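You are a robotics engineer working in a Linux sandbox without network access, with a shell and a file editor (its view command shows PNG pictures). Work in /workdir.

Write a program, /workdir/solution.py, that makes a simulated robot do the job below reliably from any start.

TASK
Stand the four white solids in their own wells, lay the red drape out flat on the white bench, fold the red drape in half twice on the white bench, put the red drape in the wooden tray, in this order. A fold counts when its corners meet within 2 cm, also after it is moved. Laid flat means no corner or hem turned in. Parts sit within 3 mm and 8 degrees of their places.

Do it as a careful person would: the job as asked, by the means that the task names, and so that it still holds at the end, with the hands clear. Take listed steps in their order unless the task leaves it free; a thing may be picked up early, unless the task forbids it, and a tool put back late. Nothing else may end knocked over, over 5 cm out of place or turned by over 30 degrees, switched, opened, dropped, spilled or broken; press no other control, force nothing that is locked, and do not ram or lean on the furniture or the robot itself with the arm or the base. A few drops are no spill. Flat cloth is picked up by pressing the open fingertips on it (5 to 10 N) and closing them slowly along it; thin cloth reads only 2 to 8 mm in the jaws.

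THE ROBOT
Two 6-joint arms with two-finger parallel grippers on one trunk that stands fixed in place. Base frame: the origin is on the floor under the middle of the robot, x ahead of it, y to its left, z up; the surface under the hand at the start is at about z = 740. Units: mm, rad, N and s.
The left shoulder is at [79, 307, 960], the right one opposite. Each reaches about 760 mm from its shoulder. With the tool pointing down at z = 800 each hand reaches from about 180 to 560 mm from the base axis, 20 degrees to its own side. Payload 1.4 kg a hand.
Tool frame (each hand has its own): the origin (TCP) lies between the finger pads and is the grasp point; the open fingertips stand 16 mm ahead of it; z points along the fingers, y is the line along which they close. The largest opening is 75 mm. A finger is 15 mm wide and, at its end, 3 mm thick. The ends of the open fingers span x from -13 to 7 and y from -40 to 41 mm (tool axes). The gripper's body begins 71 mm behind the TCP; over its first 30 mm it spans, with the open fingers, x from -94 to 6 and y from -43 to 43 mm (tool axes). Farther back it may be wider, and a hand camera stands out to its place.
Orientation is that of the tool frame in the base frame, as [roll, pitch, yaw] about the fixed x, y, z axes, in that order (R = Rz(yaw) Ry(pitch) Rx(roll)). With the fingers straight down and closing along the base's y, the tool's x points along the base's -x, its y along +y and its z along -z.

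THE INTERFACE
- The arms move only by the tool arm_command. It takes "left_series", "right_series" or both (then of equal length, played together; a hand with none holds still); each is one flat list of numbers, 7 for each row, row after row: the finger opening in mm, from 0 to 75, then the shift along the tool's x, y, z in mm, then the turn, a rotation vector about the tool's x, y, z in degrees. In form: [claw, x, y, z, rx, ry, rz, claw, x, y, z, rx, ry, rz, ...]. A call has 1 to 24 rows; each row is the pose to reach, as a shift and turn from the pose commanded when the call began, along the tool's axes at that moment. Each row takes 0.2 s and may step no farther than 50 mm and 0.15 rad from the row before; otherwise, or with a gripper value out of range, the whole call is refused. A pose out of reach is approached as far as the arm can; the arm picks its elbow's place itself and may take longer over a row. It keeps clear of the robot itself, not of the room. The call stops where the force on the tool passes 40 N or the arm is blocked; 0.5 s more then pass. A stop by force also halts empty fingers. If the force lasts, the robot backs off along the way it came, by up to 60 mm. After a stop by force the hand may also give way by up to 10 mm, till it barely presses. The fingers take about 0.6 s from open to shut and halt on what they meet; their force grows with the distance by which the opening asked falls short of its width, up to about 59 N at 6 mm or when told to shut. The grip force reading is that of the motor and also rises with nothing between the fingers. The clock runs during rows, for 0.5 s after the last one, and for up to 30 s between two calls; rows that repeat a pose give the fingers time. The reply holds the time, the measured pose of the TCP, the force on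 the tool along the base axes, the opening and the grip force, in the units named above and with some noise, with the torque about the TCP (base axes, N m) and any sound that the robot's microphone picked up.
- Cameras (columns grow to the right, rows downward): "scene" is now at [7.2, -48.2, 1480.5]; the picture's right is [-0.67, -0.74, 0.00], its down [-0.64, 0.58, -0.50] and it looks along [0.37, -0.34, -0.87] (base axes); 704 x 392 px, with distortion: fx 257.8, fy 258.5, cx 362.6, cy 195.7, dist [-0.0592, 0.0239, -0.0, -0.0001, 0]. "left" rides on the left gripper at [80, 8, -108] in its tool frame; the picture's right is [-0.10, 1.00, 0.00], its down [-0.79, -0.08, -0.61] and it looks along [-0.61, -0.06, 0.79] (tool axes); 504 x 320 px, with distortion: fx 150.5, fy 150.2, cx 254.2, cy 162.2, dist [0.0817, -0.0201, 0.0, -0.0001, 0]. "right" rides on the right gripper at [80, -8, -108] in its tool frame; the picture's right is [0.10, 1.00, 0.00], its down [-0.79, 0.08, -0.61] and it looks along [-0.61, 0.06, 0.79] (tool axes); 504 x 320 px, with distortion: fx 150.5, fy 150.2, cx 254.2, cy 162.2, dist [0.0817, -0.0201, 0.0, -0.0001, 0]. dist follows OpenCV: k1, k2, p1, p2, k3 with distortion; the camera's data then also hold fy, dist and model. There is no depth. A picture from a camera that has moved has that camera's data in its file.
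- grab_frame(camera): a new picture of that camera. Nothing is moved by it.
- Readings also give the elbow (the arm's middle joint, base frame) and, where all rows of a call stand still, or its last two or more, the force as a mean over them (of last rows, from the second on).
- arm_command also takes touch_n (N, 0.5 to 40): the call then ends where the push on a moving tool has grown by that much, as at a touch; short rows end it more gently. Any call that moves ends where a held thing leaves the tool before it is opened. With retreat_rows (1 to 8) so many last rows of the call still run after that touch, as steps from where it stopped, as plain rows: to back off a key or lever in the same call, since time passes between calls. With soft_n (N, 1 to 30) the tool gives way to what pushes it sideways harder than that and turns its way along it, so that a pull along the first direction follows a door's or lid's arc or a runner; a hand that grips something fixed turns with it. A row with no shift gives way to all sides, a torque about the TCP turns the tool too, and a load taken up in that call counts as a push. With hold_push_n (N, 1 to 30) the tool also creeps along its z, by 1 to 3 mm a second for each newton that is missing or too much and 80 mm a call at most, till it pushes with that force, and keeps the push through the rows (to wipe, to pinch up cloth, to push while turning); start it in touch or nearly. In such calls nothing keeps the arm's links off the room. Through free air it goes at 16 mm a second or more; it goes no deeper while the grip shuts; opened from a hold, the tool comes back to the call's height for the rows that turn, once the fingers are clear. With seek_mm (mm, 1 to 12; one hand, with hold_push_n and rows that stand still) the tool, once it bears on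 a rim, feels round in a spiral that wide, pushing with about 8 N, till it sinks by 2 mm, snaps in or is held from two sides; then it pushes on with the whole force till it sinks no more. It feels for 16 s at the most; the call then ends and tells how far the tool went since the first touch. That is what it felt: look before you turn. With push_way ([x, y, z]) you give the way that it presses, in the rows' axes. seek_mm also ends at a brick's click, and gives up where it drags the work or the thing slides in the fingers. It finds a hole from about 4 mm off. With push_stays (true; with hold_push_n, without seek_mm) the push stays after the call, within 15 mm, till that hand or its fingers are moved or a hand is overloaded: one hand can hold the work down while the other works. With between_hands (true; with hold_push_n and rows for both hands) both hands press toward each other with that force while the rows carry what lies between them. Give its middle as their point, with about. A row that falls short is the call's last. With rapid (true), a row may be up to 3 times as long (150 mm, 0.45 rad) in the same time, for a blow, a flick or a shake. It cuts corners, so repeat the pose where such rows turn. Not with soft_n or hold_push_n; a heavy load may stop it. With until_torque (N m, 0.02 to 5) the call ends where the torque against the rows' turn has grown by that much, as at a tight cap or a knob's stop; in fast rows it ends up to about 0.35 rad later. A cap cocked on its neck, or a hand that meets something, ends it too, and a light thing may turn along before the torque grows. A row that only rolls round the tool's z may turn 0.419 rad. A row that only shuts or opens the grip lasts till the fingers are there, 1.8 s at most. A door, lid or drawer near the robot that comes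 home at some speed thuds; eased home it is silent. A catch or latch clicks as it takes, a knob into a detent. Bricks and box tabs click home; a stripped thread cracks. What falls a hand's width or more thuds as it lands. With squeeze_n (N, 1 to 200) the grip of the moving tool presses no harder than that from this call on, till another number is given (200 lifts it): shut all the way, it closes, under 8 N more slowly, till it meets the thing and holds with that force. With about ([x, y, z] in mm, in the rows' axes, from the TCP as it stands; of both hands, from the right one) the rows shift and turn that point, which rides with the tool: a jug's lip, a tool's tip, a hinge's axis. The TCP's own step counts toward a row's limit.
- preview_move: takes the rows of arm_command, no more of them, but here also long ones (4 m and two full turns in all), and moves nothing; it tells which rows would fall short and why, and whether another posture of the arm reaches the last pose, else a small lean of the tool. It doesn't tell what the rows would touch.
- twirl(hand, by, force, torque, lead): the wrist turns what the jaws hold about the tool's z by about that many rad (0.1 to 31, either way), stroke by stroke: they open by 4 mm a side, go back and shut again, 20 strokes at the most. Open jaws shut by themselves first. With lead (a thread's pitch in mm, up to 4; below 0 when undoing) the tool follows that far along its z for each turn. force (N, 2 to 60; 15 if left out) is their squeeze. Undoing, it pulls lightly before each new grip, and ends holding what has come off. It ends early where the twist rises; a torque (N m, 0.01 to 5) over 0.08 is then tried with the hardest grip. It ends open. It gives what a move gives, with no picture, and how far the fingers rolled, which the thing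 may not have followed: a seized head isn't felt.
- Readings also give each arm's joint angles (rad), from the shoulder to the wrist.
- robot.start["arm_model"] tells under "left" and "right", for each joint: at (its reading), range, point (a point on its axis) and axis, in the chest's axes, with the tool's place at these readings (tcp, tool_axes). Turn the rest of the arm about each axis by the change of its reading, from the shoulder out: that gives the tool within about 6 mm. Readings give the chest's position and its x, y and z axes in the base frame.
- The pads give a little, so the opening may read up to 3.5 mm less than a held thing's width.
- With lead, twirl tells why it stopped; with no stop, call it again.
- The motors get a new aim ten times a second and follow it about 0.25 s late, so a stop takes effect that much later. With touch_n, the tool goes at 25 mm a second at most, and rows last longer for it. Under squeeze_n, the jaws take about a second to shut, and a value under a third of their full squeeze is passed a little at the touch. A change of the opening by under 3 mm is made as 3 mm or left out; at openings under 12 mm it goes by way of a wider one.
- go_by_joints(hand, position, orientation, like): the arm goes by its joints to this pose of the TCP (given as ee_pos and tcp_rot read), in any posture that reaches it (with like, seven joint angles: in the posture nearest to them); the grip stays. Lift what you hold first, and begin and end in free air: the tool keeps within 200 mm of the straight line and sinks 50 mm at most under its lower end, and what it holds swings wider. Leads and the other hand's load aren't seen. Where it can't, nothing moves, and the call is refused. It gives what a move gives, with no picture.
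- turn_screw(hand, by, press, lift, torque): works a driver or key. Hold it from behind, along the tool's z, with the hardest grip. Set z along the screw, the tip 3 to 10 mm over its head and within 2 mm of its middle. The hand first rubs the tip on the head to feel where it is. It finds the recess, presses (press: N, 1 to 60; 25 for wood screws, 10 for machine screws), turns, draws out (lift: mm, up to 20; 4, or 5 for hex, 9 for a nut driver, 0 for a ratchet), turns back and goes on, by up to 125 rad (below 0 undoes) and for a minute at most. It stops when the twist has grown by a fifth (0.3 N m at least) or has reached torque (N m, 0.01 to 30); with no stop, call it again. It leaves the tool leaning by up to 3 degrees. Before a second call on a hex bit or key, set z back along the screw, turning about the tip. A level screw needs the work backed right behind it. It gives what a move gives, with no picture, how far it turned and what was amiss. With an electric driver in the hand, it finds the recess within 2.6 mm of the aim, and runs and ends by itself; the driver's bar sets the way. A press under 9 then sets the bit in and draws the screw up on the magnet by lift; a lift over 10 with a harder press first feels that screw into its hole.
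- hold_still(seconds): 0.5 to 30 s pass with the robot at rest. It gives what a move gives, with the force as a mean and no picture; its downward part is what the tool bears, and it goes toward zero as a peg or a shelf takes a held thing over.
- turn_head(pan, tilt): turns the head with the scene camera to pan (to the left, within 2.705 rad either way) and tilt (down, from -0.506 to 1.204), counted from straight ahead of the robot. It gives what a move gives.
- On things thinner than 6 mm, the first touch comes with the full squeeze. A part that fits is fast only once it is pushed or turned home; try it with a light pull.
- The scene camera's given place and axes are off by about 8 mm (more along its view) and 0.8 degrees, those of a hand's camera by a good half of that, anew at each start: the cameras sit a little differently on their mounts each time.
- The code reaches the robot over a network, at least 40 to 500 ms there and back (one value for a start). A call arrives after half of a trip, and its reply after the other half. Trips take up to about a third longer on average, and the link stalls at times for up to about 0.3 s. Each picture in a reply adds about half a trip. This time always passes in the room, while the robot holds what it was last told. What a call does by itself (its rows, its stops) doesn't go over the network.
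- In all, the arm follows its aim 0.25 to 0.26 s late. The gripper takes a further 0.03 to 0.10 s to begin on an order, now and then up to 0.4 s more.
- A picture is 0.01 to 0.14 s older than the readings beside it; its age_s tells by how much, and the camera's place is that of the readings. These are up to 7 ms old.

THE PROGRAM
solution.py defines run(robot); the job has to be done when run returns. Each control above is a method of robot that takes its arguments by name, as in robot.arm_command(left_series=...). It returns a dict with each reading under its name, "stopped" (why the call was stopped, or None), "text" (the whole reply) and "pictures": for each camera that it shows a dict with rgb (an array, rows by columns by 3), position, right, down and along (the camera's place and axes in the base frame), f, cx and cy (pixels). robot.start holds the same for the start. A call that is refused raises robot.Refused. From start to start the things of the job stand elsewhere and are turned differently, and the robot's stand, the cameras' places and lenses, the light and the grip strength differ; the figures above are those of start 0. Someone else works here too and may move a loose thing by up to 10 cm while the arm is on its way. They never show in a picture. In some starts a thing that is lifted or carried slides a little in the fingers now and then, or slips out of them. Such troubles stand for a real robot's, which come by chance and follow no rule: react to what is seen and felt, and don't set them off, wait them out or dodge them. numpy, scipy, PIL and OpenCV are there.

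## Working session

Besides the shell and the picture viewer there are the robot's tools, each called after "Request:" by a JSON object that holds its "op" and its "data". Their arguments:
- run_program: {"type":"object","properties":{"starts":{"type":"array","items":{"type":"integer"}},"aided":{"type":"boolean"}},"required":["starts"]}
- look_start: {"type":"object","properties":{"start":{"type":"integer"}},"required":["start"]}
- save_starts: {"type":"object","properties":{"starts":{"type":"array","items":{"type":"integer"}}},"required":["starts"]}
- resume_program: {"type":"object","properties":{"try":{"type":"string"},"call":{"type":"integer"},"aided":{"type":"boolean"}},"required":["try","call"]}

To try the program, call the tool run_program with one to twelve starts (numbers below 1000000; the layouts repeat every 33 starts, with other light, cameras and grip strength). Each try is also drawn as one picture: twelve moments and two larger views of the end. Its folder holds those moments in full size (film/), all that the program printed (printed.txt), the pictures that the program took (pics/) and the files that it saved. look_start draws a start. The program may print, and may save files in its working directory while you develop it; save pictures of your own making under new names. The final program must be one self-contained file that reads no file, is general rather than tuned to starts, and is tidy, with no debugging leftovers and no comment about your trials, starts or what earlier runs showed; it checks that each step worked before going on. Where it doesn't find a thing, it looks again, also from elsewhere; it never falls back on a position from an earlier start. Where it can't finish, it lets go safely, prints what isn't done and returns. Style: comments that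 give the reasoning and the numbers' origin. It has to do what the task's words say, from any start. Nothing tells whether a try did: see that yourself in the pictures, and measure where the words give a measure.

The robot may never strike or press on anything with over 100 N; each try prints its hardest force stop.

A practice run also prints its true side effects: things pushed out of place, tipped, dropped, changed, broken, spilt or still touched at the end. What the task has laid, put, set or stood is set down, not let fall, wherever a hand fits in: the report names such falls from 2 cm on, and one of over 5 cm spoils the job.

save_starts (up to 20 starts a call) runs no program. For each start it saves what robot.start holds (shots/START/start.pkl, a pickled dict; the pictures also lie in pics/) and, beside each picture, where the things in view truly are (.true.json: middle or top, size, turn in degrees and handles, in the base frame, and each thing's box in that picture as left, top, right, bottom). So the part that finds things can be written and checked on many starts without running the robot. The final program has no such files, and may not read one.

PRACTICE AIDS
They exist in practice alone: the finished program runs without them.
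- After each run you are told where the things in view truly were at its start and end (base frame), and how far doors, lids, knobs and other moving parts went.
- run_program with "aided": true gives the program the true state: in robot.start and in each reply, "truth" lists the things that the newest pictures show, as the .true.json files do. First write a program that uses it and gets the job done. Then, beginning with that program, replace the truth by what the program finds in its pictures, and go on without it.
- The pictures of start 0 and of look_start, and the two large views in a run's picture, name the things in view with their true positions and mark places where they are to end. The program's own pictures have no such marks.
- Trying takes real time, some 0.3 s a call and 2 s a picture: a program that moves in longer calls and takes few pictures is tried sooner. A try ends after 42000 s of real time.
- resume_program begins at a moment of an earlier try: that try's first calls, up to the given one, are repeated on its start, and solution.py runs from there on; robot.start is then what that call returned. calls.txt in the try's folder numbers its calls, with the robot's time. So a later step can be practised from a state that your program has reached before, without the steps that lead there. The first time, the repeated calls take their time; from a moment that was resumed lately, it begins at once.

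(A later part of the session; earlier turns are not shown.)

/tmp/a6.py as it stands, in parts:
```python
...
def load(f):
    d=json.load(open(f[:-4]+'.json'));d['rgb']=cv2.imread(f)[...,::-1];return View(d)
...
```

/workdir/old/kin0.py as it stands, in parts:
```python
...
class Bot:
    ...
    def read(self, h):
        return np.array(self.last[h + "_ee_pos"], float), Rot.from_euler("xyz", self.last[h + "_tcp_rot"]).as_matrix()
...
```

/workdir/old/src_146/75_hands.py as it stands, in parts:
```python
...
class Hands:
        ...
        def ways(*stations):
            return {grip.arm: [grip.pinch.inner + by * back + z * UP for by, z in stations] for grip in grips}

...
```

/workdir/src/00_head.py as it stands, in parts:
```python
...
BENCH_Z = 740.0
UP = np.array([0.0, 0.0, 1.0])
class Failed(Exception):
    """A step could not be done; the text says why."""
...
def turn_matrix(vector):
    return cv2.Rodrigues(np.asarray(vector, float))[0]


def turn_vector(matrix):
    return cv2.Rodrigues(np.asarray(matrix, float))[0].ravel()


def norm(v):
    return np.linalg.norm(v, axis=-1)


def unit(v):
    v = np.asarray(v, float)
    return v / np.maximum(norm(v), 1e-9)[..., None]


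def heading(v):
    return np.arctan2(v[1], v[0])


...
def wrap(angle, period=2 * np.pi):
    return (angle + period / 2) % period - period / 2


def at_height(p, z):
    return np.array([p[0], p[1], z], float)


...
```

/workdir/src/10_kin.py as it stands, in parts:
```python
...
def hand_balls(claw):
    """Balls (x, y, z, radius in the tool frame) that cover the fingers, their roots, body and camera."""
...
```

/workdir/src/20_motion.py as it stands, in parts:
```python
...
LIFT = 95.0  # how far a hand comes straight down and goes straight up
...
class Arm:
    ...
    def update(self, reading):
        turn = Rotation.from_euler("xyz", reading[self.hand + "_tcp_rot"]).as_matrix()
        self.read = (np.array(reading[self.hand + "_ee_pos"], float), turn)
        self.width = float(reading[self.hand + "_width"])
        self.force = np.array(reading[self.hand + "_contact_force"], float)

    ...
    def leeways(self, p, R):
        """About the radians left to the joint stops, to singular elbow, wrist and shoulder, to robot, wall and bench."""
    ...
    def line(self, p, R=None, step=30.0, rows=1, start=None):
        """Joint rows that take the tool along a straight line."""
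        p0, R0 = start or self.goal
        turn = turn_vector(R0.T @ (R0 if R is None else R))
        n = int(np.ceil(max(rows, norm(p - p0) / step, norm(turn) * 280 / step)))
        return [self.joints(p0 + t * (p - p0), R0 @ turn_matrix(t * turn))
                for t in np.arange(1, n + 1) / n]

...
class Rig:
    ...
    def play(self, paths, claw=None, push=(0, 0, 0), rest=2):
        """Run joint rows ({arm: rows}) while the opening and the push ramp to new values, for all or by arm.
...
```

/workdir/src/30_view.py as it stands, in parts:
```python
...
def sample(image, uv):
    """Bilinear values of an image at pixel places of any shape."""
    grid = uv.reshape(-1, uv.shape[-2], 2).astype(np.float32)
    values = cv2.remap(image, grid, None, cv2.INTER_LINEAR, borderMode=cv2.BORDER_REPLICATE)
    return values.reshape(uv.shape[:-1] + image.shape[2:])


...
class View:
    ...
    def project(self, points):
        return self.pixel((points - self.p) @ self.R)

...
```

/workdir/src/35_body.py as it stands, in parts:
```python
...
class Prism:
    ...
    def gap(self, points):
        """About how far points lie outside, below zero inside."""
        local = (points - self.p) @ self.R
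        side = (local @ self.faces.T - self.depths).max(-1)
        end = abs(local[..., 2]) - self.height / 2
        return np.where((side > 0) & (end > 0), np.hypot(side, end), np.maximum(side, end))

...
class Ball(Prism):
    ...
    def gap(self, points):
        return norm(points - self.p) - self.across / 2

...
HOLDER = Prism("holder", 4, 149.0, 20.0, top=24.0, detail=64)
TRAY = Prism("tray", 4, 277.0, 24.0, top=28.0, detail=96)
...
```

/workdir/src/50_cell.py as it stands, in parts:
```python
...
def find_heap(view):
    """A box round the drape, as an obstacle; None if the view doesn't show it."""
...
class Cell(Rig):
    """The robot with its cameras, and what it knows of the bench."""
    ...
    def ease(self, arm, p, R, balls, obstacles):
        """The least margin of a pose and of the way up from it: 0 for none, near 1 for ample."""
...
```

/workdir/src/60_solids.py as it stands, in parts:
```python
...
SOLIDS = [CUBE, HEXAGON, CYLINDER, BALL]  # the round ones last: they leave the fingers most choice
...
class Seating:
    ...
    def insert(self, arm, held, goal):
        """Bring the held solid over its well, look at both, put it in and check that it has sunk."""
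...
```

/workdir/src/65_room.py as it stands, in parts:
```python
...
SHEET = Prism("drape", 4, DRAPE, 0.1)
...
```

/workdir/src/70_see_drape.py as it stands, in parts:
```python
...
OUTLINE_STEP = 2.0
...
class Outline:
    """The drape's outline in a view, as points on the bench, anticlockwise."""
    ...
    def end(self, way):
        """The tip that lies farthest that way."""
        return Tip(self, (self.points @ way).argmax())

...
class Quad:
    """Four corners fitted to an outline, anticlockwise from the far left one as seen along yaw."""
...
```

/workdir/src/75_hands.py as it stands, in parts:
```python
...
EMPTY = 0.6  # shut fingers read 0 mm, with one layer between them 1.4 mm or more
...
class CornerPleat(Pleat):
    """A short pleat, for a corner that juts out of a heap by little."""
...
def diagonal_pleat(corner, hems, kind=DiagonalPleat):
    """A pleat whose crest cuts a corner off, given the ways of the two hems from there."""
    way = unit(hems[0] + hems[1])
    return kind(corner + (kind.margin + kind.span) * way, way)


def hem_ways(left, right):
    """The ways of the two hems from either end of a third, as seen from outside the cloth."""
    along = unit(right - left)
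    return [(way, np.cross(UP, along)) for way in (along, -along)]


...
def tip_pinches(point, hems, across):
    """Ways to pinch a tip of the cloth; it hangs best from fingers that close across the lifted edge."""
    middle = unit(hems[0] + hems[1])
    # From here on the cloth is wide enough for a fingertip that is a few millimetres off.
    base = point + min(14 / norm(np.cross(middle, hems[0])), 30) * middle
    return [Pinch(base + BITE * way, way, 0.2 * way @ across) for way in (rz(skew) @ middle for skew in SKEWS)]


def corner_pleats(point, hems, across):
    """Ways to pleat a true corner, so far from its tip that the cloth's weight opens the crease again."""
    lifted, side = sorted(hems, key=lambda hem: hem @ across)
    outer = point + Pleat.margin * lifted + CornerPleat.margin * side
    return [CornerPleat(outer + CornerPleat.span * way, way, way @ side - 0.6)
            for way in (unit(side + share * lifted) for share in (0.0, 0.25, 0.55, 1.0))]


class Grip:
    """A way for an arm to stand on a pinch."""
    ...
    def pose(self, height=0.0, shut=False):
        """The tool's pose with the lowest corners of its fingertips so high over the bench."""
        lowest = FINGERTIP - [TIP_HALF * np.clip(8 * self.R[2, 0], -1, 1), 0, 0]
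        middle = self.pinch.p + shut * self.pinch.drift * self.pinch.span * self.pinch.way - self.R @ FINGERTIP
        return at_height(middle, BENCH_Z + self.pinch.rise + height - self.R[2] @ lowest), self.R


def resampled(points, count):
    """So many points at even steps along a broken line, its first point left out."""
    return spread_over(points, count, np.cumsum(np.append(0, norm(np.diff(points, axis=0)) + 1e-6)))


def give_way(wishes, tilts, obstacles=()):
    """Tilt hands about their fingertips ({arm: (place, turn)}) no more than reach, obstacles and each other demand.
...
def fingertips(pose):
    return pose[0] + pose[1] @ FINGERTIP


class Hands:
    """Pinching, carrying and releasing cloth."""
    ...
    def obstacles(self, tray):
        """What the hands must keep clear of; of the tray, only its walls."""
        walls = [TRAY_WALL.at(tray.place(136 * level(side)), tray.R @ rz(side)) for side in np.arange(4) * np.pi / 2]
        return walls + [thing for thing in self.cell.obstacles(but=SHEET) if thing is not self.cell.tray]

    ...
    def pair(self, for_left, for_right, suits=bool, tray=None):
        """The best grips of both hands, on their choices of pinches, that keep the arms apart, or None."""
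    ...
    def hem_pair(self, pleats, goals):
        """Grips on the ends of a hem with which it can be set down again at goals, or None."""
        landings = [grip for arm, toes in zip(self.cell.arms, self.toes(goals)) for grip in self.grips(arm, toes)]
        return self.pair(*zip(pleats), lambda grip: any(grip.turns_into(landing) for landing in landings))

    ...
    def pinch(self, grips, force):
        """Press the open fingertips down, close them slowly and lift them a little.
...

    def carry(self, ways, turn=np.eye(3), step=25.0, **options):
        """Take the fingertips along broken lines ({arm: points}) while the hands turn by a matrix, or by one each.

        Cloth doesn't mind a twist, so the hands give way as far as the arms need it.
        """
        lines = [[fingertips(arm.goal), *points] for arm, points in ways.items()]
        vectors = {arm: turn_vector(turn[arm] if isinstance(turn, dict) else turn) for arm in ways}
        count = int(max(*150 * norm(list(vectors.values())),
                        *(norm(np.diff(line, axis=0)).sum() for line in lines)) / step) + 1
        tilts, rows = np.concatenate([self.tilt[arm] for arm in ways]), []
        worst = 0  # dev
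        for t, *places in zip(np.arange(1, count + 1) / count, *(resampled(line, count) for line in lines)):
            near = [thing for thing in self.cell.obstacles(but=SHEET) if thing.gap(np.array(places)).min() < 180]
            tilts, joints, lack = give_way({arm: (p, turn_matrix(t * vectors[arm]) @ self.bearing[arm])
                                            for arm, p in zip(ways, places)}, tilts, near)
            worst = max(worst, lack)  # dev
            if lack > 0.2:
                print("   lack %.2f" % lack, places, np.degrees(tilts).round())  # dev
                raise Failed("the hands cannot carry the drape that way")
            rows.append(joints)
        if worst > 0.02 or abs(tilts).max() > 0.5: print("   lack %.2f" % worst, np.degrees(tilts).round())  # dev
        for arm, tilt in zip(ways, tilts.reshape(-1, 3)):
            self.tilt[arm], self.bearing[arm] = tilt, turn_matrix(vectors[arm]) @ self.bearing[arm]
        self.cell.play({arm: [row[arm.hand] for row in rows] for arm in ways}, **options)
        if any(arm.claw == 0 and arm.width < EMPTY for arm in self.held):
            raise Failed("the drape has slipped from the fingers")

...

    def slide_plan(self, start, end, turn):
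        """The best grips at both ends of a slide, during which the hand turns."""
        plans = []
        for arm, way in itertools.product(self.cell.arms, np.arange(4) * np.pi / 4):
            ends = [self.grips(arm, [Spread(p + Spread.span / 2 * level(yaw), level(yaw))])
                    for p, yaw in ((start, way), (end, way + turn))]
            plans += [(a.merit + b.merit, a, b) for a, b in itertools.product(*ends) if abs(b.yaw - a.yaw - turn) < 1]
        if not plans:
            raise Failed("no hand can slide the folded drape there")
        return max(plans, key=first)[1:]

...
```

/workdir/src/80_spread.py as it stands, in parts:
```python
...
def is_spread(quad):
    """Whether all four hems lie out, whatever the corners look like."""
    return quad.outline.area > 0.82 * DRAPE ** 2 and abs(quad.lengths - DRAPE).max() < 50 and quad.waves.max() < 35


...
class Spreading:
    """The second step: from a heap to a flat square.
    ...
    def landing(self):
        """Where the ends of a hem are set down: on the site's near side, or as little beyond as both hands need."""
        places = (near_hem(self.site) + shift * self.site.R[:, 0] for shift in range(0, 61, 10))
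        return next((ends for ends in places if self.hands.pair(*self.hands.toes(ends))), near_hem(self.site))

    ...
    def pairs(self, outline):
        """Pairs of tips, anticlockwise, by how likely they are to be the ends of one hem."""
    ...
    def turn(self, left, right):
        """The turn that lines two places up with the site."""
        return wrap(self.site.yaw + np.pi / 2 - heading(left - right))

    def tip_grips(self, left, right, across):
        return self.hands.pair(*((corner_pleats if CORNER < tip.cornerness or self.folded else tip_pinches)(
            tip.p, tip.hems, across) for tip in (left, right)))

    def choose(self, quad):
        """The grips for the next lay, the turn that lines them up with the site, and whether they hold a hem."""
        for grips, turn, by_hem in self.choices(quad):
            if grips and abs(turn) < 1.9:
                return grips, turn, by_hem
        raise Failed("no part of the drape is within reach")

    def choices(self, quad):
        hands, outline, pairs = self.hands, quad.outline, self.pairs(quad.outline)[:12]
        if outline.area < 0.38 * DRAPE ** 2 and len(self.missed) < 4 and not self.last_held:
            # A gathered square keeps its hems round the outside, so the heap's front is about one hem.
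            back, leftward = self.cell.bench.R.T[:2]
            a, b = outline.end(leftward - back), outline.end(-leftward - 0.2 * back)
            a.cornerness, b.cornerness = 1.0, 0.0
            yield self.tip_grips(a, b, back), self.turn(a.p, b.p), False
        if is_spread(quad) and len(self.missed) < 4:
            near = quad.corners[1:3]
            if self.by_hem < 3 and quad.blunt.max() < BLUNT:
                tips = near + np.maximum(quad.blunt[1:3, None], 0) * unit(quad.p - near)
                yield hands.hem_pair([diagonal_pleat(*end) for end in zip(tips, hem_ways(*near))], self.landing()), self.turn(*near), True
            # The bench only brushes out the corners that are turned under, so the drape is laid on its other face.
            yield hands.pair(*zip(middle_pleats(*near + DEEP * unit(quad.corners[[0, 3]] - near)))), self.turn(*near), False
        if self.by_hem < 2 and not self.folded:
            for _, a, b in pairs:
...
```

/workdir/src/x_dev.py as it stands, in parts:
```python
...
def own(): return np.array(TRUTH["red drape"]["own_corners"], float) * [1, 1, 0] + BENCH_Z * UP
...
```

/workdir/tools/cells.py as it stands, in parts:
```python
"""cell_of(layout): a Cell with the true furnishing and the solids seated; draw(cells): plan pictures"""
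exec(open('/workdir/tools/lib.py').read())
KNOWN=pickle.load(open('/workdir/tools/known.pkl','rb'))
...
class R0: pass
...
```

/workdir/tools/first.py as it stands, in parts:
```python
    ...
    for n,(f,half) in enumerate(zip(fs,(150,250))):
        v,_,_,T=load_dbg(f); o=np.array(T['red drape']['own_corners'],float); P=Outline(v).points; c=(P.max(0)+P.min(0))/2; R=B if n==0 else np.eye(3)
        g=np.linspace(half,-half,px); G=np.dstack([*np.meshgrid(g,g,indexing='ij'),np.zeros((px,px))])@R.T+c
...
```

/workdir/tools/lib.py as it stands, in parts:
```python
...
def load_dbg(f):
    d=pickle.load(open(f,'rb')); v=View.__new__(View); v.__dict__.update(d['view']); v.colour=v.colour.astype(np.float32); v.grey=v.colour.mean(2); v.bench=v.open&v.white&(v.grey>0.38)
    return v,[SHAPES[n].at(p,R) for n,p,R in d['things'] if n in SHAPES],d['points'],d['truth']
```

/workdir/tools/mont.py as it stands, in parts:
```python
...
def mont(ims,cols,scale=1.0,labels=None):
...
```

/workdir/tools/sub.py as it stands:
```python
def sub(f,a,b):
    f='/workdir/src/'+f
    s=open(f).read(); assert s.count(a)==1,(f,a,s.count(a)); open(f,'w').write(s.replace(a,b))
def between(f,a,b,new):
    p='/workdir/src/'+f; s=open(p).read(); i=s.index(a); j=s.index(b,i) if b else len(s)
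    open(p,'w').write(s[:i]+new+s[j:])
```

View /workdir/v/a.png

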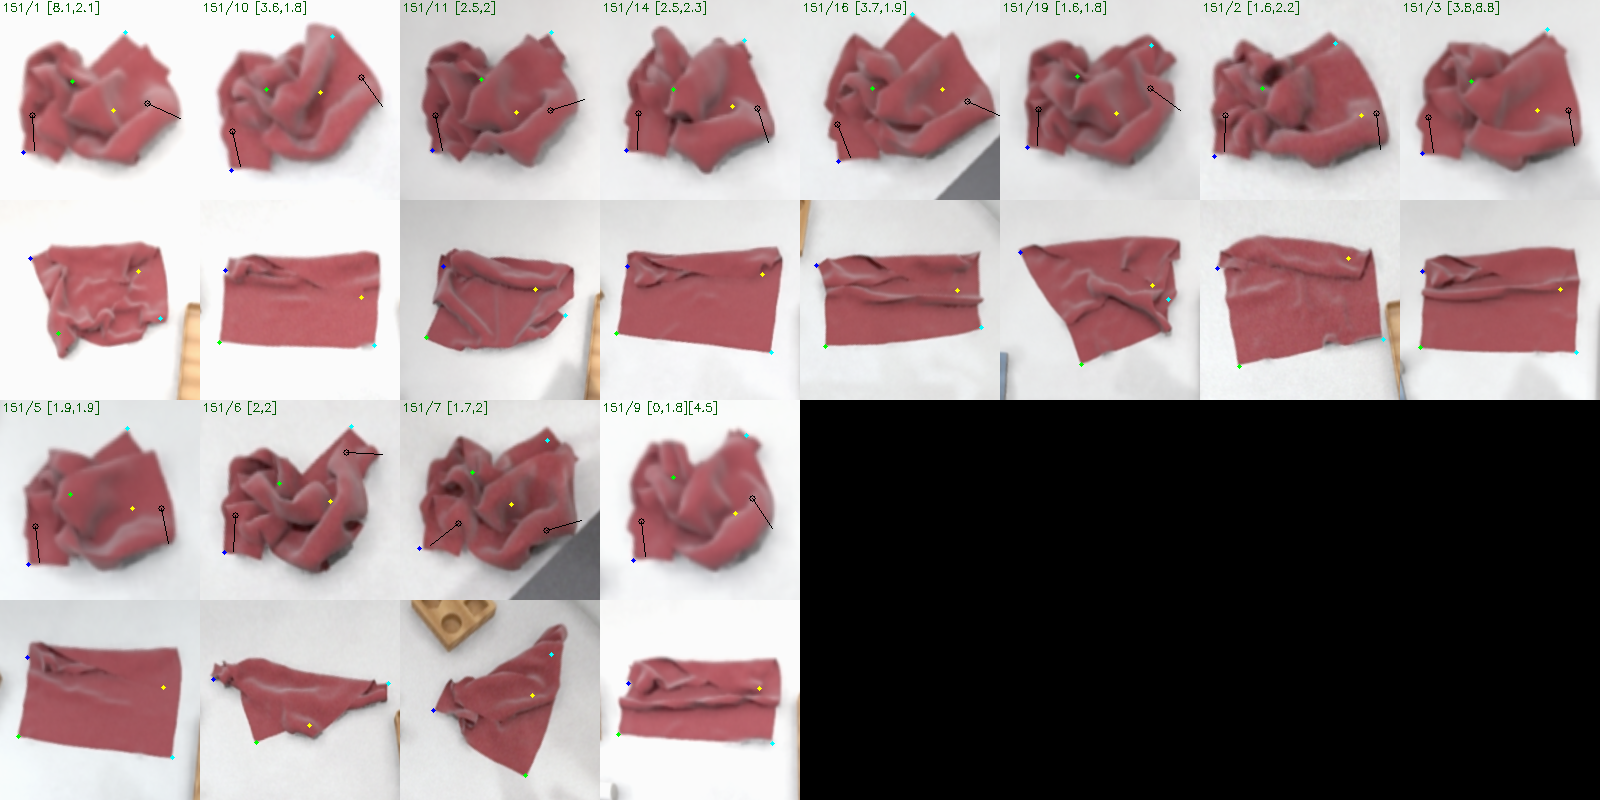

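```bash
cd /workdir; cp -r src old/src_151; cat > /tmp/e1.py <<'E'
import sys; sys.path.insert(0,'/workdir/tools')
from sub import *
between('75_hands.py','    def carry(self, ways','    def slide_plan','''    def course(self, ways, vectors, step):
        """Joint rows that take the fingertips along broken lines ({arm: points}) while the hands turn by rotation vectors.

        Cloth doesn't mind a twist, so the hands give way as far as the arms need it. Also gives
        how they have given way in the end, and by how much each row falls short of its margins.
        """
        lines = [[fingertips(arm.goal), *points] for arm, points in ways.items()]
        count = int(max(*150 * norm(list(vectors.values())),
                        *(norm(np.diff(line, axis=0)).sum() for line in lines)) / step) + 1
        tilts, rows, lacks = np.concatenate([self.tilt[arm] for arm in ways]), [], []
        for t, *places in zip(np.arange(1, count + 1) / count, *(resampled(line, count) for line in lines)):
            near = [thing for thing in self.cell.obstacles(but=SHEET) if thing.gap(np.array(places)).min() < 180]
            tilts, joints, lack = give_way({arm: (p, turn_matrix(t * vectors[arm]) @ self.bearing[arm])
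                                            for arm, p in zip(ways, places)}, tilts, near)
            rows.append(joints)
            lacks.append(lack)
        return rows, tilts.reshape(-1, 3), lacks

    def carry(self, ways, turn=np.eye(3), step=25.0, **options):
        """Take the fingertips along broken lines while the hands turn by a matrix, or by one each."""
        vectors = {arm: turn_vector(turn[arm] if isinstance(turn, dict) else turn) for arm in ways}
        rows, tilts, lacks = self.course(ways, vectors, step)
        if max(lacks) > 0.02 or abs(tilts).max() > 0.5: print("   lack %.2f" % max(lacks), np.degrees(tilts).round().ravel())  # dev
        if max(lacks) > 0.2:
            raise Failed("the hands cannot carry the drape that way")
        for arm, tilt in zip(ways, tilts):
            self.tilt[arm], self.bearing[arm] = tilt, turn_matrix(vectors[arm]) @ self.bearing[arm]
        self.cell.play({arm: [row[arm.hand] for row in rows] for arm in ways}, **options)
        if any(arm.claw == 0 and arm.width < EMPTY for arm in self.held):
            raise Failed("the drape has slipped from the fingers")

    def can_hold(self, ways):
        """Whether the hands, borne as they are, get along these ways with ease."""
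        _, tilts, lacks = self.course(ways, {arm: np.zeros(3) for arm in ways}, 25.0)
        return max(lacks) < 0.03 and norm(tilts).max() < 1.4

''')
sub('75_hands.py','''def corner_pleats(point, hems, across):''','''def corner_pleats(point, hems, across, deeper=0.0):''')
sub('75_hands.py','''CornerPleat(outer + CornerPleat.span * way, way, way @ side - 0.6)''','''CornerPleat(outer + (deeper + CornerPleat.span) * way, way, way @ side - 0.6)''')
sub('80_spread.py','''            # A gathered square keeps its hems round the outside, so the heap's front is about one hem.
            back, leftward = self.cell.bench.R.T[:2]
            a, b = outline.end(leftward - back), outline.end(-leftward - 0.2 * back)
            a.cornerness, b.cornerness = 1.0, 0.0
            yield self.tip_grips(a, b, back), self.turn(a.p, b.p), False
''','''            yield self.heap_grips(outline)
''')
sub('80_spread.py','''    def choose(self, quad):''','''    def heap_grips(self, outline):
        """Grips on a heap's front; a gathered square keeps its hems round the outside, so that is about one hem."""
        back, leftward = self.cell.bench.R.T[:2]
        left, right = outline.end(leftward - back), outline.end(-leftward - 0.35 * back)
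        rights = [pinch for pinch in tip_pinches(right.p, (back, leftward), 2 * back) if outline.lack(pinch.inner) < -10]
        grips = rights and self.hands.pair(corner_pleats(left.p, left.hems, back, 12.0), rights)
        return grips, self.turn(left.p, right.p), False

    def choose(self, quad):''')
E
python3 /tmp/e1.py
cat > /tmp/t1.py <<'E'
exec(open('/workdir/tools/cells.py').read())
import builtins,re
def print(*a): pass
def is_corner(p): return ''
def restore(run,call):
    d=pickle.load(open("/workdir/runs/%s/keep_%03d.pkl"%(run,call),"rb")); r=R0(); r.start=pickle.load(open("/workdir/shots/0/start.pkl","rb")); c=Cell(r)
    for o,s in zip(c.arms+list(c.cameras.values()),d["arms"]+d["cams"]): o.__dict__.update(s)
    for k,s in d["things"].items(): o=copy.copy(HOLDER); o.__dict__.update(s); setattr(c,k,o)
    shapes={s.name:s for s in SOLIDS+[HOLDER,TRAY]}
    c.solids={k:shapes[k].at(*v) for k,v in d["solids"].items()}; c.homes={k:shapes[k].at(*v) for k,v in d["homes"].items()}; c.seated=d["seated"]
    return c,d["more"]
def spreads(runs):
    for d in sorted(sum([glob.glob('/workdir/runs/%s_start*'%r) for r in runs],[])):
        yield d.split('/')[-1],sorted(glob.glob(d+'/dbg_*spread.pkl'),key=lambda f:int(f.split('_')[-2]))
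def state(run,f):
    c,more=restore(run,int(f.split('_')[-2])); v,_,_,T=load_dbg(f); c.heap=find_heap(v); s=Spreading(Hands(c)); s.site=SHEET.at(*more['site']); s.by_hem=more.get('by_hem',0)
    return c,s,v,T
say=builtins.print
E
cp /tmp/t1.py tools/states.py
cat > /tmp/t2.py <<'E'
exec(open('/workdir/tools/states.py').read())
tiles=[]; px=200; half=150
for run,fs in spreads(['151','147']):
    c,s,v,T=state(run,fs[0]); O=Outline(v); g,turn,_=s.heap_grips(O); B=c.bench.R; P=O.points; m=(P.max(0)+P.min(0))/2
    q=np.linspace(half,-half,px); G=np.dstack([*np.meshgrid(q,q,indexing='ij'),np.zeros((px,px))])@B.T+m
    im=np.uint8(np.clip(sample(v.colour,v.project(G))[...,::-1],0,1.15)**.8*225).copy()
    at=lambda p: tuple(int(x) for x in (((m-at_height(p,m[2]))@B)[[1,0]]/half+1)*px/2)
    for i,p in enumerate(T['red drape']['own_corners']): cv2.circle(im,at(np.array(p,float)),2,[(0,255,0),(255,0,0),(0,255,255),(255,255,0)][i],-1)
    for x in g or (): cv2.circle(im,at(x.pinch.inner),3,(0,0,0),1); cv2.line(im,at(x.pinch.inner),at(x.pinch.outer),(0,0,0),1)
    cv2.putText(im,run.replace('_start','/')+(' %.1f'%turn if g else ' none'),(2,11),0,.38,(0,90,0)); tiles.append(im)
cv2.imwrite('/workdir/v/a.png',mont(tiles,8))
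E
time python3 /tmp/t2.py
```

```text
real	0m5.119s
user	0m5.160s
sys	0m0.153s
```

View /workdir/v/a.png

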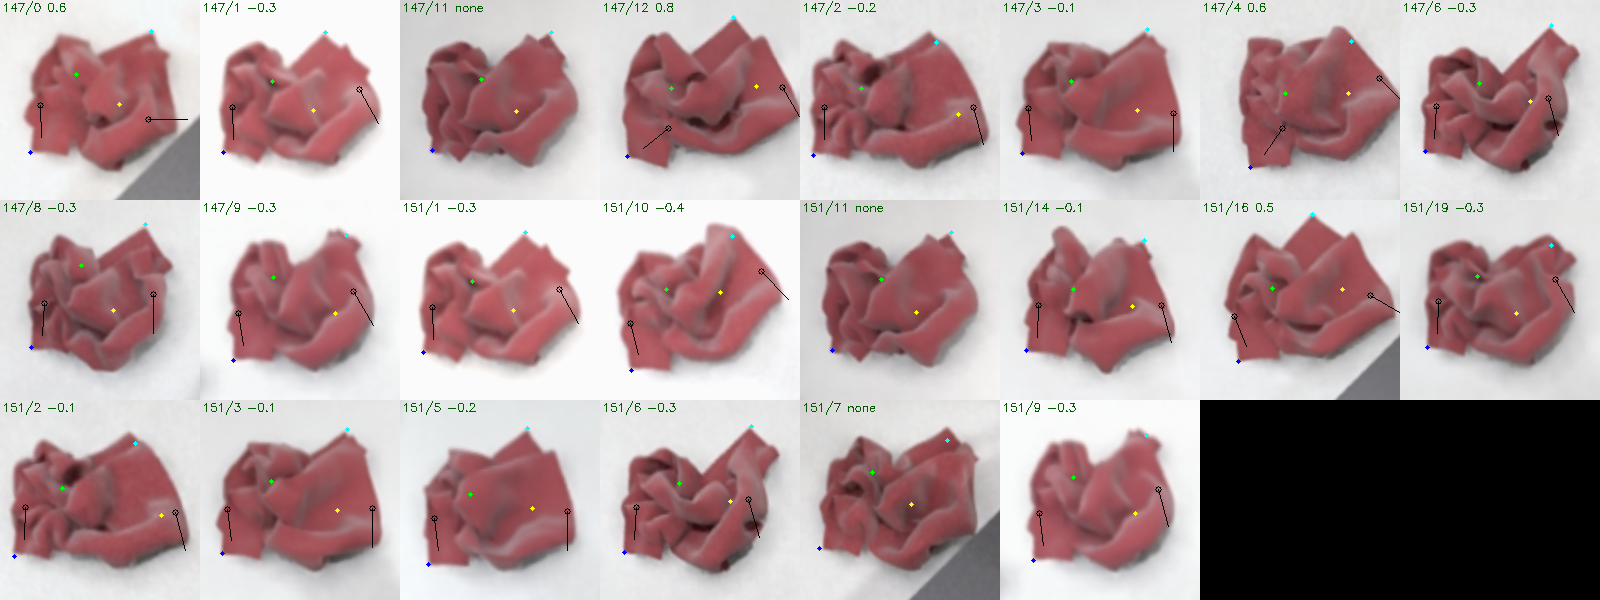

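```bash
cd /workdir; cat > /tmp/t3.py <<'E'
exec(open('/workdir/tools/states.py').read())
for run,fs in spreads(['151','147']):
    if run.split('start')[1] not in ('11','7','0','12','4','16'): continue
    c,s,v,T=state(run,fs[0]); O=Outline(v); back,leftward=c.bench.R.T[:2]
    left,right=O.end(leftward-back),O.end(-leftward-.35*back)
    L=s.hands.grips(c.left,corner_pleats(left.p,left.hems,back,12.)); allr=tip_pinches(right.p,(back,leftward),2*back); 
    say(run,left.p[:2],right.p[:2],'L',len(L),'R',[(round(np.degrees(wrap(heading(p.way)-c.bench.yaw))),round(O.lack(p.inner)),len(s.hands.grips(c.right,[p])),bool(s.hands.pair(corner_pleats(left.p,left.hems,back,12.),[p]))) for p in allr], 'tray gap %.0f'%c.tray.gap(right.p))
E
python3 /tmp/t3.py
```

```text
147_start0 [331.06 -62.7 ] [ 199.86 -241.47] L 52 R [(0, -7, 2, False), (15, -14, 1, False), (30, -22, 0, False), (45, -29, 0, False), (60, -36, 0, False), (75, -38, 1, True), (90, -32, 3, True)] tray gap 157
147_start11 [353.16 369.62] [421.98 150.67] L 95 R [(0, 3, 1, True), (15, -4, 0, False), (30, -12, 0, False), (45, -20, 0, False), (60, -27, 0, False), (75, -33, 0, False), (90, -38, 0, False)] tray gap 205
147_start12 [ 424.29 -125.94] [ 282.82 -355.23] L 2 R [(0, 3, 16, True), (15, -5, 24, True), (30, -12, 26, True), (45, -20, 29, True), (60, -27, 25, True), (75, -33, 21, True), (90, -36, 13, True)] tray gap 102
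147_start4 [427.35 -83.02] [ 336.72 -315.52] L 3 R [(0, 12, 18, True), (15, 5, 24, True), (30, -2, 28, True), (45, -10, 31, True), (60, -18, 28, True), (75, -24, 24, True), (90, -29, 17, True)] tray gap 193
151_start11 [353.46 369.3 ] [422.17 150.47] L 95 R [(0, 2, 1, True), (15, -5, 0, False), (30, -12, 0, False), (45, -20, 0, False), (60, -27, 0, False), (75, -33, 0, False), (90, -38, 0, False)] tray gap 206
151_start16 [333.65 -96.58] [ 215.54 -310.8 ] L 20 R [(0, 1, 4, True), (15, -6, 5, True), (30, -13, 5, True), (45, -21, 0, False), (60, -29, 8, True), (75, -35, 7, True), (90, -33, 5, True)] tray gap 126
151_start7 [ 333.85 -136.49] [ 188.8  -319.53] L 3 R [(0, -3, 0, False), (15, -10, 0, False), (30, -18, 0, False), (45, -24, 0, False), (60, -31, 0, False), (75, -32, 0, False), (90, -25, 2, False)] tray gap 88
```

```bash
cd /workdir; cat > /tmp/e2.py <<'E'
import sys; sys.path.insert(0,'/workdir/tools')
from sub import *
between('80_spread.py','    def heap_grips','    def choose','''    def heap_grips(self, outline):
        """Grips on a heap's front; a gathered square keeps its hems round the outside, so that is about one hem."""
        back, leftward = self.cell.bench.R.T[:2]
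        left = outline.end(leftward - back)
        for forward in 0.35, 0.8, 1.6:
            right = outline.end(-leftward - forward * back)
            pinches = [pinch for pinch in tip_pinches(right.p, (back, leftward), 2 * back) if outline.lack(pinch.inner) < -10]
            if pinches:
                yield self.hands.pair(corner_pleats(left.p, left.hems, back, 12.0), pinches), self.turn(left.p, right.p), False

''')
sub('80_spread.py','yield self.heap_grips(outline)','yield from self.heap_grips(outline)')
E
python3 /tmp/e2.py; sed -i 's/g,turn,_=s.heap_grips(O)/g,turn,_=next((x for x in s.heap_grips(O) if x[0]),(None,0,0))/; s/spreads(\[.151.,.147.\]):/spreads(["151","147","145","144"]):\n    if run.split("start")[1] not in ("11","7","20","24","30","13","8"): continue/' /tmp/t2.py; python3 /tmp/t2.py
cat > /tmp/t4.py <<'E'
exec(open('/workdir/tools/states.py').read())
# hem pairs that are truly the ends of one hem, and how the rule sees every pair
rows=[]
for run,fs in spreads(['151','147']):
    for f in fs[1:]:
        c,s,v,T=state(run,f); O=Outline(v); q=Quad(O,s.site.yaw); own=np.array(T['red drape']['own_corners'],float)*[1,1,0]+BENCH_Z*UP
        for m,a,b in s.pairs(O)[:12]:
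            span,way=norm(b.p-a.p),unit(b.p-a.p)
            edge=O.run(a.index,(b.index-a.index)%len(O.points)*OUTLINE_STEP); bulge=np.cross(edge-a.p,way)[:,2]
            ia,ib=norm(own-a.p).argmin(),norm(own-b.p).argmin(); da,db=norm(own[ia]-a.p),norm(own[ib]-b.p)
            true=(ia-ib)%2==1 and max(da,db)<25
            if abs(s.turn(a.p,b.p))<1.9 and 330<span<425 and (true or max(a.cornerness,b.cornerness)>.2):
                rule=350<span<408 and bulge.max()<22 and bulge.min()>-15 and max(a.cornerness,b.cornerness)>.3
                g=s.hands.hem_pair([diagonal_pleat(t.p,h) for t,h in zip((a,b),hem_ways(a.p,b.p))],s.landing())
                say(run[:3],run.split('start')[1],f.split('_')[-2],'S' if is_spread(q) else '-','TRUE' if true else 'no  ','RULE' if rule else 'no  ','ok' if g else 'UNREACH','span %d bulge %d %d corn %.2f %.2f d %d %d turn %.1f'%(span,bulge.min(),bulge.max(),a.cornerness,b.cornerness,da,db,s.turn(a.p,b.p)),a.p[:2].round(),b.p[:2].round())
E
time python3 /tmp/t4.py > /tmp/o4.txt; awk '{print $4,$5,$6,$7}' /tmp/o4.txt | sort | uniq -c; grep -E " - TRUE no| - no +RULE" /tmp/o4.txt | head -50
```

```text
     16 - TRUE RULE UNREACH
     32 - TRUE RULE ok
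      8 - TRUE no UNREACH
     15 - TRUE no ok
      3 - no RULE ok
     23 - no no UNREACH
     39 - no no ok
     37 S TRUE RULE UNREACH
     24 S TRUE RULE ok
      5 S TRUE no UNREACH
      2 S TRUE no ok
      2 S no RULE UNREACH
      6 S no no UNREACH
      4 S no no ok
147 1 103 - TRUE no   ok span 352 bulge 0 52 corn 0.48 0.01 d 3 11 turn 0.2 [478. 308.] [388. -34.]
147 11 068 - TRUE no   UNREACH span 369 bulge -1 45 corn 0.86 0.02 d 5 7 turn -0.1 [419. 365.] [439.  -4.]
147 2 162 - no   RULE ok span 382 bulge -6 8 corn 0.01 0.43 d 35 8 turn -0.0 [266. 420.] [244.  38.]
147 2 184 - TRUE no   UNREACH span 331 bulge -10 8 corn 0.04 0.85 d 10 6 turn 1.6 [628. 369.] [297. 396.]
147 2 184 - no   RULE ok span 354 bulge 0 13 corn 0.85 0.00 d 6 29 turn 0.0 [297. 396.] [263.  43.]
147 2 184 - TRUE no   ok span 374 bulge 0 30 corn 0.85 0.07 d 6 4 turn -0.0 [297. 396.] [282.  22.]
147 3 108 - TRUE no   ok span 369 bulge -22 0 corn 0.00 0.93 d 5 2 turn 0.1 [267. 269.] [ 245. -100.]
147 6 093 - TRUE no   ok span 342 bulge -11 32 corn 0.83 0.00 d 3 6 turn -0.3 [457. 200.] [ 542. -131.]
147 6 117 - no   RULE ok span 361 bulge -2 20 corn 0.92 0.03 d 3 32 turn -0.1 [359. 239.] [ 381. -122.]
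147 6 163 - TRUE no   ok span 346 bulge 1 24 corn 0.03 0.00 d 10 19 turn -0.1 [323. 301.] [340. -45.]
147 6 163 - TRUE no   ok span 371 bulge 1 41 corn 0.03 0.00 d 10 23 turn -0.2 [323. 301.] [365. -69.]
147 9 092 - TRUE no   ok span 338 bulge -36 3 corn 0.96 0.17 d 2 9 turn -0.4 [288. 166.] [ 407. -150.]
147 9 171 - TRUE no   UNREACH span 344 bulge 0 19 corn 0.46 0.02 d 4 8 turn -1.6 [268. -99.] [612. -91.]
151 1 146 - TRUE no   ok span 340 bulge -1 35 corn 0.05 0.00 d 6 8 turn 0.1 [329. 316.] [282. -21.]
151 11 068 - TRUE no   UNREACH span 353 bulge 0 56 corn 0.94 0.00 d 5 5 turn -0.2 [411. 365.] [467.  16.]
151 11 092 - TRUE no   ok span 349 bulge -3 6 corn 0.59 0.01 d 3 14 turn 0.0 [338. 361.] [301.  13.]
151 11 139 - TRUE no   ok span 345 bulge -3 7 corn 0.94 0.02 d 4 11 turn -0.1 [303. 351.] [324.   5.]
151 11 172 - TRUE no   ok span 380 bulge 0 36 corn 0.55 0.00 d 7 24 turn -0.0 [235. 369.] [216. -12.]
151 16 191 - TRUE no   UNREACH span 335 bulge -9 10 corn 0.00 0.95 d 7 2 turn 1.5 [575. -83.] [ 241. -108.]
151 19 088 - TRUE no   ok span 331 bulge -15 3 corn 0.06 0.86 d 13 2 turn 1.1 [592. 341.] [301. 183.]
151 5 122 - TRUE no   ok span 342 bulge 0 8 corn 0.57 0.07 d 1 2 turn 1.4 [609. 305.] [268. 270.]
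151 5 150 - TRUE no   UNREACH span 349 bulge -2 23 corn 0.48 0.42 d 4 2 turn 1.6 [632. 237.] [285. 281.]
151 6 097 - TRUE no   ok span 362 bulge -3 43 corn 0.77 0.02 d 4 5 turn -0.5 [434. 190.] [ 578. -143.]
151 6 131 - TRUE no   UNREACH span 346 bulge -3 1 corn 0.24 0.04 d 2 18 turn 1.8 [649. 248.] [321. 362.]
151 6 154 - TRUE no   UNREACH span 346 bulge -2 27 corn 0.00 0.65 d 6 5 turn 1.6 [650. 262.] [307. 307.]
151 7 227 - TRUE no   ok span 372 bulge -43 1 corn 0.02 0.29 d 7 10 turn 0.0 [218. -66.] [ 213. -438.]
real	0m24.773s
user	0m24.543s
sys	0m0.564s
```

View /workdir/v/a.png

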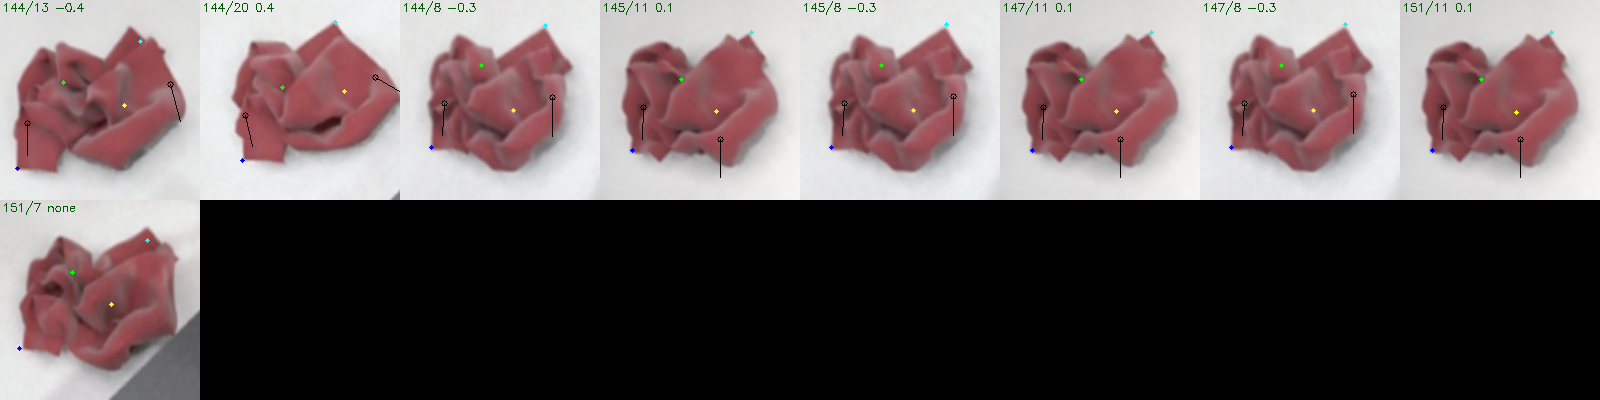

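```bash
cd /workdir; grep "TRUE RULE UNREACH" /tmp/o4.txt | awk '{t=$(NF-4)} {print}' | grep -E "turn -?0\." | cut -c1-150
```

```text
147 0 118 - TRUE RULE UNREACH span 393 bulge -2 10 corn 0.96 0.86 d 2 2 turn -0.1 [ 373. -106.] [ 399. -499.]
151 16 102 - TRUE RULE UNREACH span 394 bulge -1 12 corn 0.97 0.77 d 2 3 turn -0.1 [351. -96.] [ 395. -488.]
151 16 246 - TRUE RULE UNREACH span 391 bulge -2 7 corn 0.12 0.96 d 5 3 turn 0.1 [333. -69.] [ 299. -459.]
```

```bash
cd /workdir; cat > /tmp/t5.py <<'E'
exec(open('/workdir/tools/states.py').read())
for run,call in (('147_start0',118),('151_start16',102),('151_start16',246)):
    f='/workdir/runs/%s/dbg_%03d_spread.pkl'%(run,call)
    c,s,v,T=state(run,f); O=Outline(v); h=s.hands
    m,a,b=[x for x in s.pairs(O) if 380<norm(x[1].p-x[2].p)<400 and abs(s.turn(x[1].p,x[2].p))<.3][0]
    pl=[diagonal_pleat(t.p,hm) for t,hm in zip((a,b),hem_ways(a.p,b.p))]
    say(run,call,'site',s.site.p[:2],np.degrees(s.site.yaw),'landing',s.landing()[:,:2].ravel(), 'holder',c.holder.p[:2],'tray',c.tray.p[:2])
    for arm,p,toes in zip(c.arms,pl,h.toes(s.landing())):
        say(' ',arm.hand,p.inner[:2],'grips',[(round(np.degrees(g.yaw)),round(np.degrees(g.lean)),int(g.facing)) for g in h.grips(arm,[p])][:12],'\n      land',[(round(np.degrees(g.yaw)),round(np.degrees(g.lean)),int(g.facing)) for g in h.grips(arm,toes)][:12])
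        if not h.grips(arm,[p]):
            for flip in (0,np.pi):
              az=heading(p.p-arm.shoulder)
              for lean in np.radians([-30,-15,0,15,30,45]):
                g=Grip(arm,p,az+wrap(p.yaw+flip-az),lean); L=arm.leeways(*g.pose()); L2=arm.leeways(g.pose()[0]+LIFT*UP,g.R); say('     ',round(np.degrees(g.yaw)),round(np.degrees(lean)),'worst',L.argmin(),L.min().round(2),L2.argmin(),L2.min().round(2),'ease %.2f'%c.ease(arm,*g.pose(),hand_balls(58)[hand_balls(58)[:,2]<0],h.obstacles(c.tray)))
E
python3 /tmp/t5.py
```

```text
147_start0 118 site [ 420. -290.] 0.0 landing [ 222.5  -92.5  222.5 -487.5] holder [692.08  -8.75] tray [ -17.26 -441.6 ]
  left [ 437.98 -163.02] grips [] 
      land [(45, -15, -1), (45, -20, -1), (45, -25, -1), (45, -30, -1), (-135, 35, 1), (-135, 40, 1), (-135, 45, 1), (45, -10, -1), (-135, 30, 1)]
      49 -30 worst 6 -0.49 6 -0.54 ease -2.50
      49 -15 worst 6 -0.46 6 -0.56 ease -2.34
      49 0 worst 6 -0.5 6 -0.63 ease -2.55
      49 15 worst 6 -0.62 6 -0.76 ease -3.15
      49 30 worst 6 -0.81 6 -0.93 ease -4.12
      49 45 worst 6 -1.07 6 -1.15 ease -5.46
      -131 -30 worst 6 -1.1 6 -1.15 ease -5.58
      -131 -15 worst 6 -0.86 6 -0.96 ease -4.35
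      -131 0 worst 6 -0.67 6 -0.79 ease -3.37
      -131 15 worst 6 -0.53 6 -0.67 ease -2.69
      -131 30 worst 6 -0.45 6 -0.58 ease -2.34
      -131 45 worst 6 -0.45 6 -0.55 ease -2.37
  right [ 456.04 -434.69] grips [(-41, 0, 1), (-41, -5, 1), (-41, 5, 1), (-41, -10, 1), (-41, 10, 1), (-41, 15, 1), (-41, 20, 1), (-41, 25, 1), (-41, 30, 1), (-41, 35, 1), (-41, 40, 1), (-41, 45, 1)] 
      land [(-45, -15, 1), (-45, -20, 1), (-45, -25, 1), (-45, -10, 1), (-45, -30, 1)]
151_start16 102 site [ 420. -280.] 0.0 landing [ 222.5  -82.5  222.5 -477.5] holder [658.05  24.21] tray [ -31.23 -469.19]
  left [ 418.44 -149.52] grips [] 
      land [(45, -15, -1), (45, -20, -1), (45, -25, -1), (45, -30, -1), (-135, 40, 1), (-135, 35, 1), (-135, 45, 1), (45, -10, -1), (-135, 30, 1)]
      51 -30 worst 6 -0.18 6 -0.24 ease -0.96
      51 -15 worst 6 -0.16 6 -0.29 ease -0.86
      51 0 worst 6 -0.25 6 -0.39 ease -1.26
      51 15 worst 6 -0.39 6 -0.54 ease -2.00
      51 30 worst 6 -0.61 6 -0.74 ease -3.11
      51 45 worst 6 -0.89 6 -0.98 ease -4.57
      -129 -30 worst 6 -0.93 6 -0.98 ease -4.71
      -129 -15 worst 6 -0.67 6 -0.77 ease -3.37
      -129 0 worst 6 -0.45 6 -0.58 ease -2.25
      -129 15 worst 6 -0.28 6 -0.43 ease -1.43
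      -129 30 worst 6 -0.18 6 -0.32 ease -0.94
      -129 45 worst 6 -0.06 6 -0.26 ease -0.44
  right [ 448.58 -420.58] grips [(-39, 0, 1), (-39, -5, 1), (-39, 5, 1), (-39, 10, 1), (-39, 15, 1), (-39, 20, 1), (-39, 25, 1), (-39, 30, 1), (-39, -10, 1), (-39, 35, 1), (-39, 40, 1), (-39, 45, 1)] 
      land [(-45, -5, 1), (-45, -10, 1), (-45, -15, 1), (-45, -20, 1), (-45, -25, 1), (-45, -30, 1), (-45, 0, 1)]
151_start16 246 site [ 420. -280.] 0.0 landing [ 222.5  -82.5  222.5 -477.5] holder [658.05  24.21] tray [ -31.23 -469.19]
  left [ 388.3  -134.45] grips [] 
      land [(45, -15, -1), (45, -20, -1), (45, -25, -1), (45, -30, -1), (-135, 40, 1), (-135, 35, 1), (-135, 45, 1), (45, -10, -1), (-135, 30, 1)]
      40 -30 worst 6 -0.19 6 -0.25 ease -1.00
      40 -15 worst 6 0.03 6 -0.18 ease -0.95
      40 0 worst 6 0.08 6 -0.1 ease -0.53
      40 15 worst 6 0.06 6 -0.2 ease -1.02
      40 30 worst 6 -0.05 6 -0.28 ease -0.34
      40 45 worst 6 -0.32 6 -0.42 ease -1.72
      -140 -30 worst 6 -0.35 6 -0.41 ease -1.83
      -140 -15 worst 6 -0.18 6 -0.29 ease -0.92
      -140 0 worst 6 0.04 6 -0.2 ease -1.05
      -140 15 worst 6 0.08 6 -0.14 ease -0.73
      -140 30 worst 6 0.05 6 -0.19 ease -1.01
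      -140 45 worst 6 -0.08 6 -0.26 ease -0.52
  right [ 365.18 -403.53] grips [(-50, 0, 1), (-50, -5, 1), (-50, 5, 1), (-50, -10, 1), (-50, 10, 1), (-50, -15, 1), (-50, 15, 1), (-50, -20, 1), (-50, 20, 1), (-50, 25, 1), (-50, 30, 1), (-50, 35, 1)] 
      land [(-45, -5, 1), (-45, -10, 1), (-45, -15, 1), (-45, -20, 1), (-45, -25, 1), (-45, -30, 1), (-45, 0, 1)]
```

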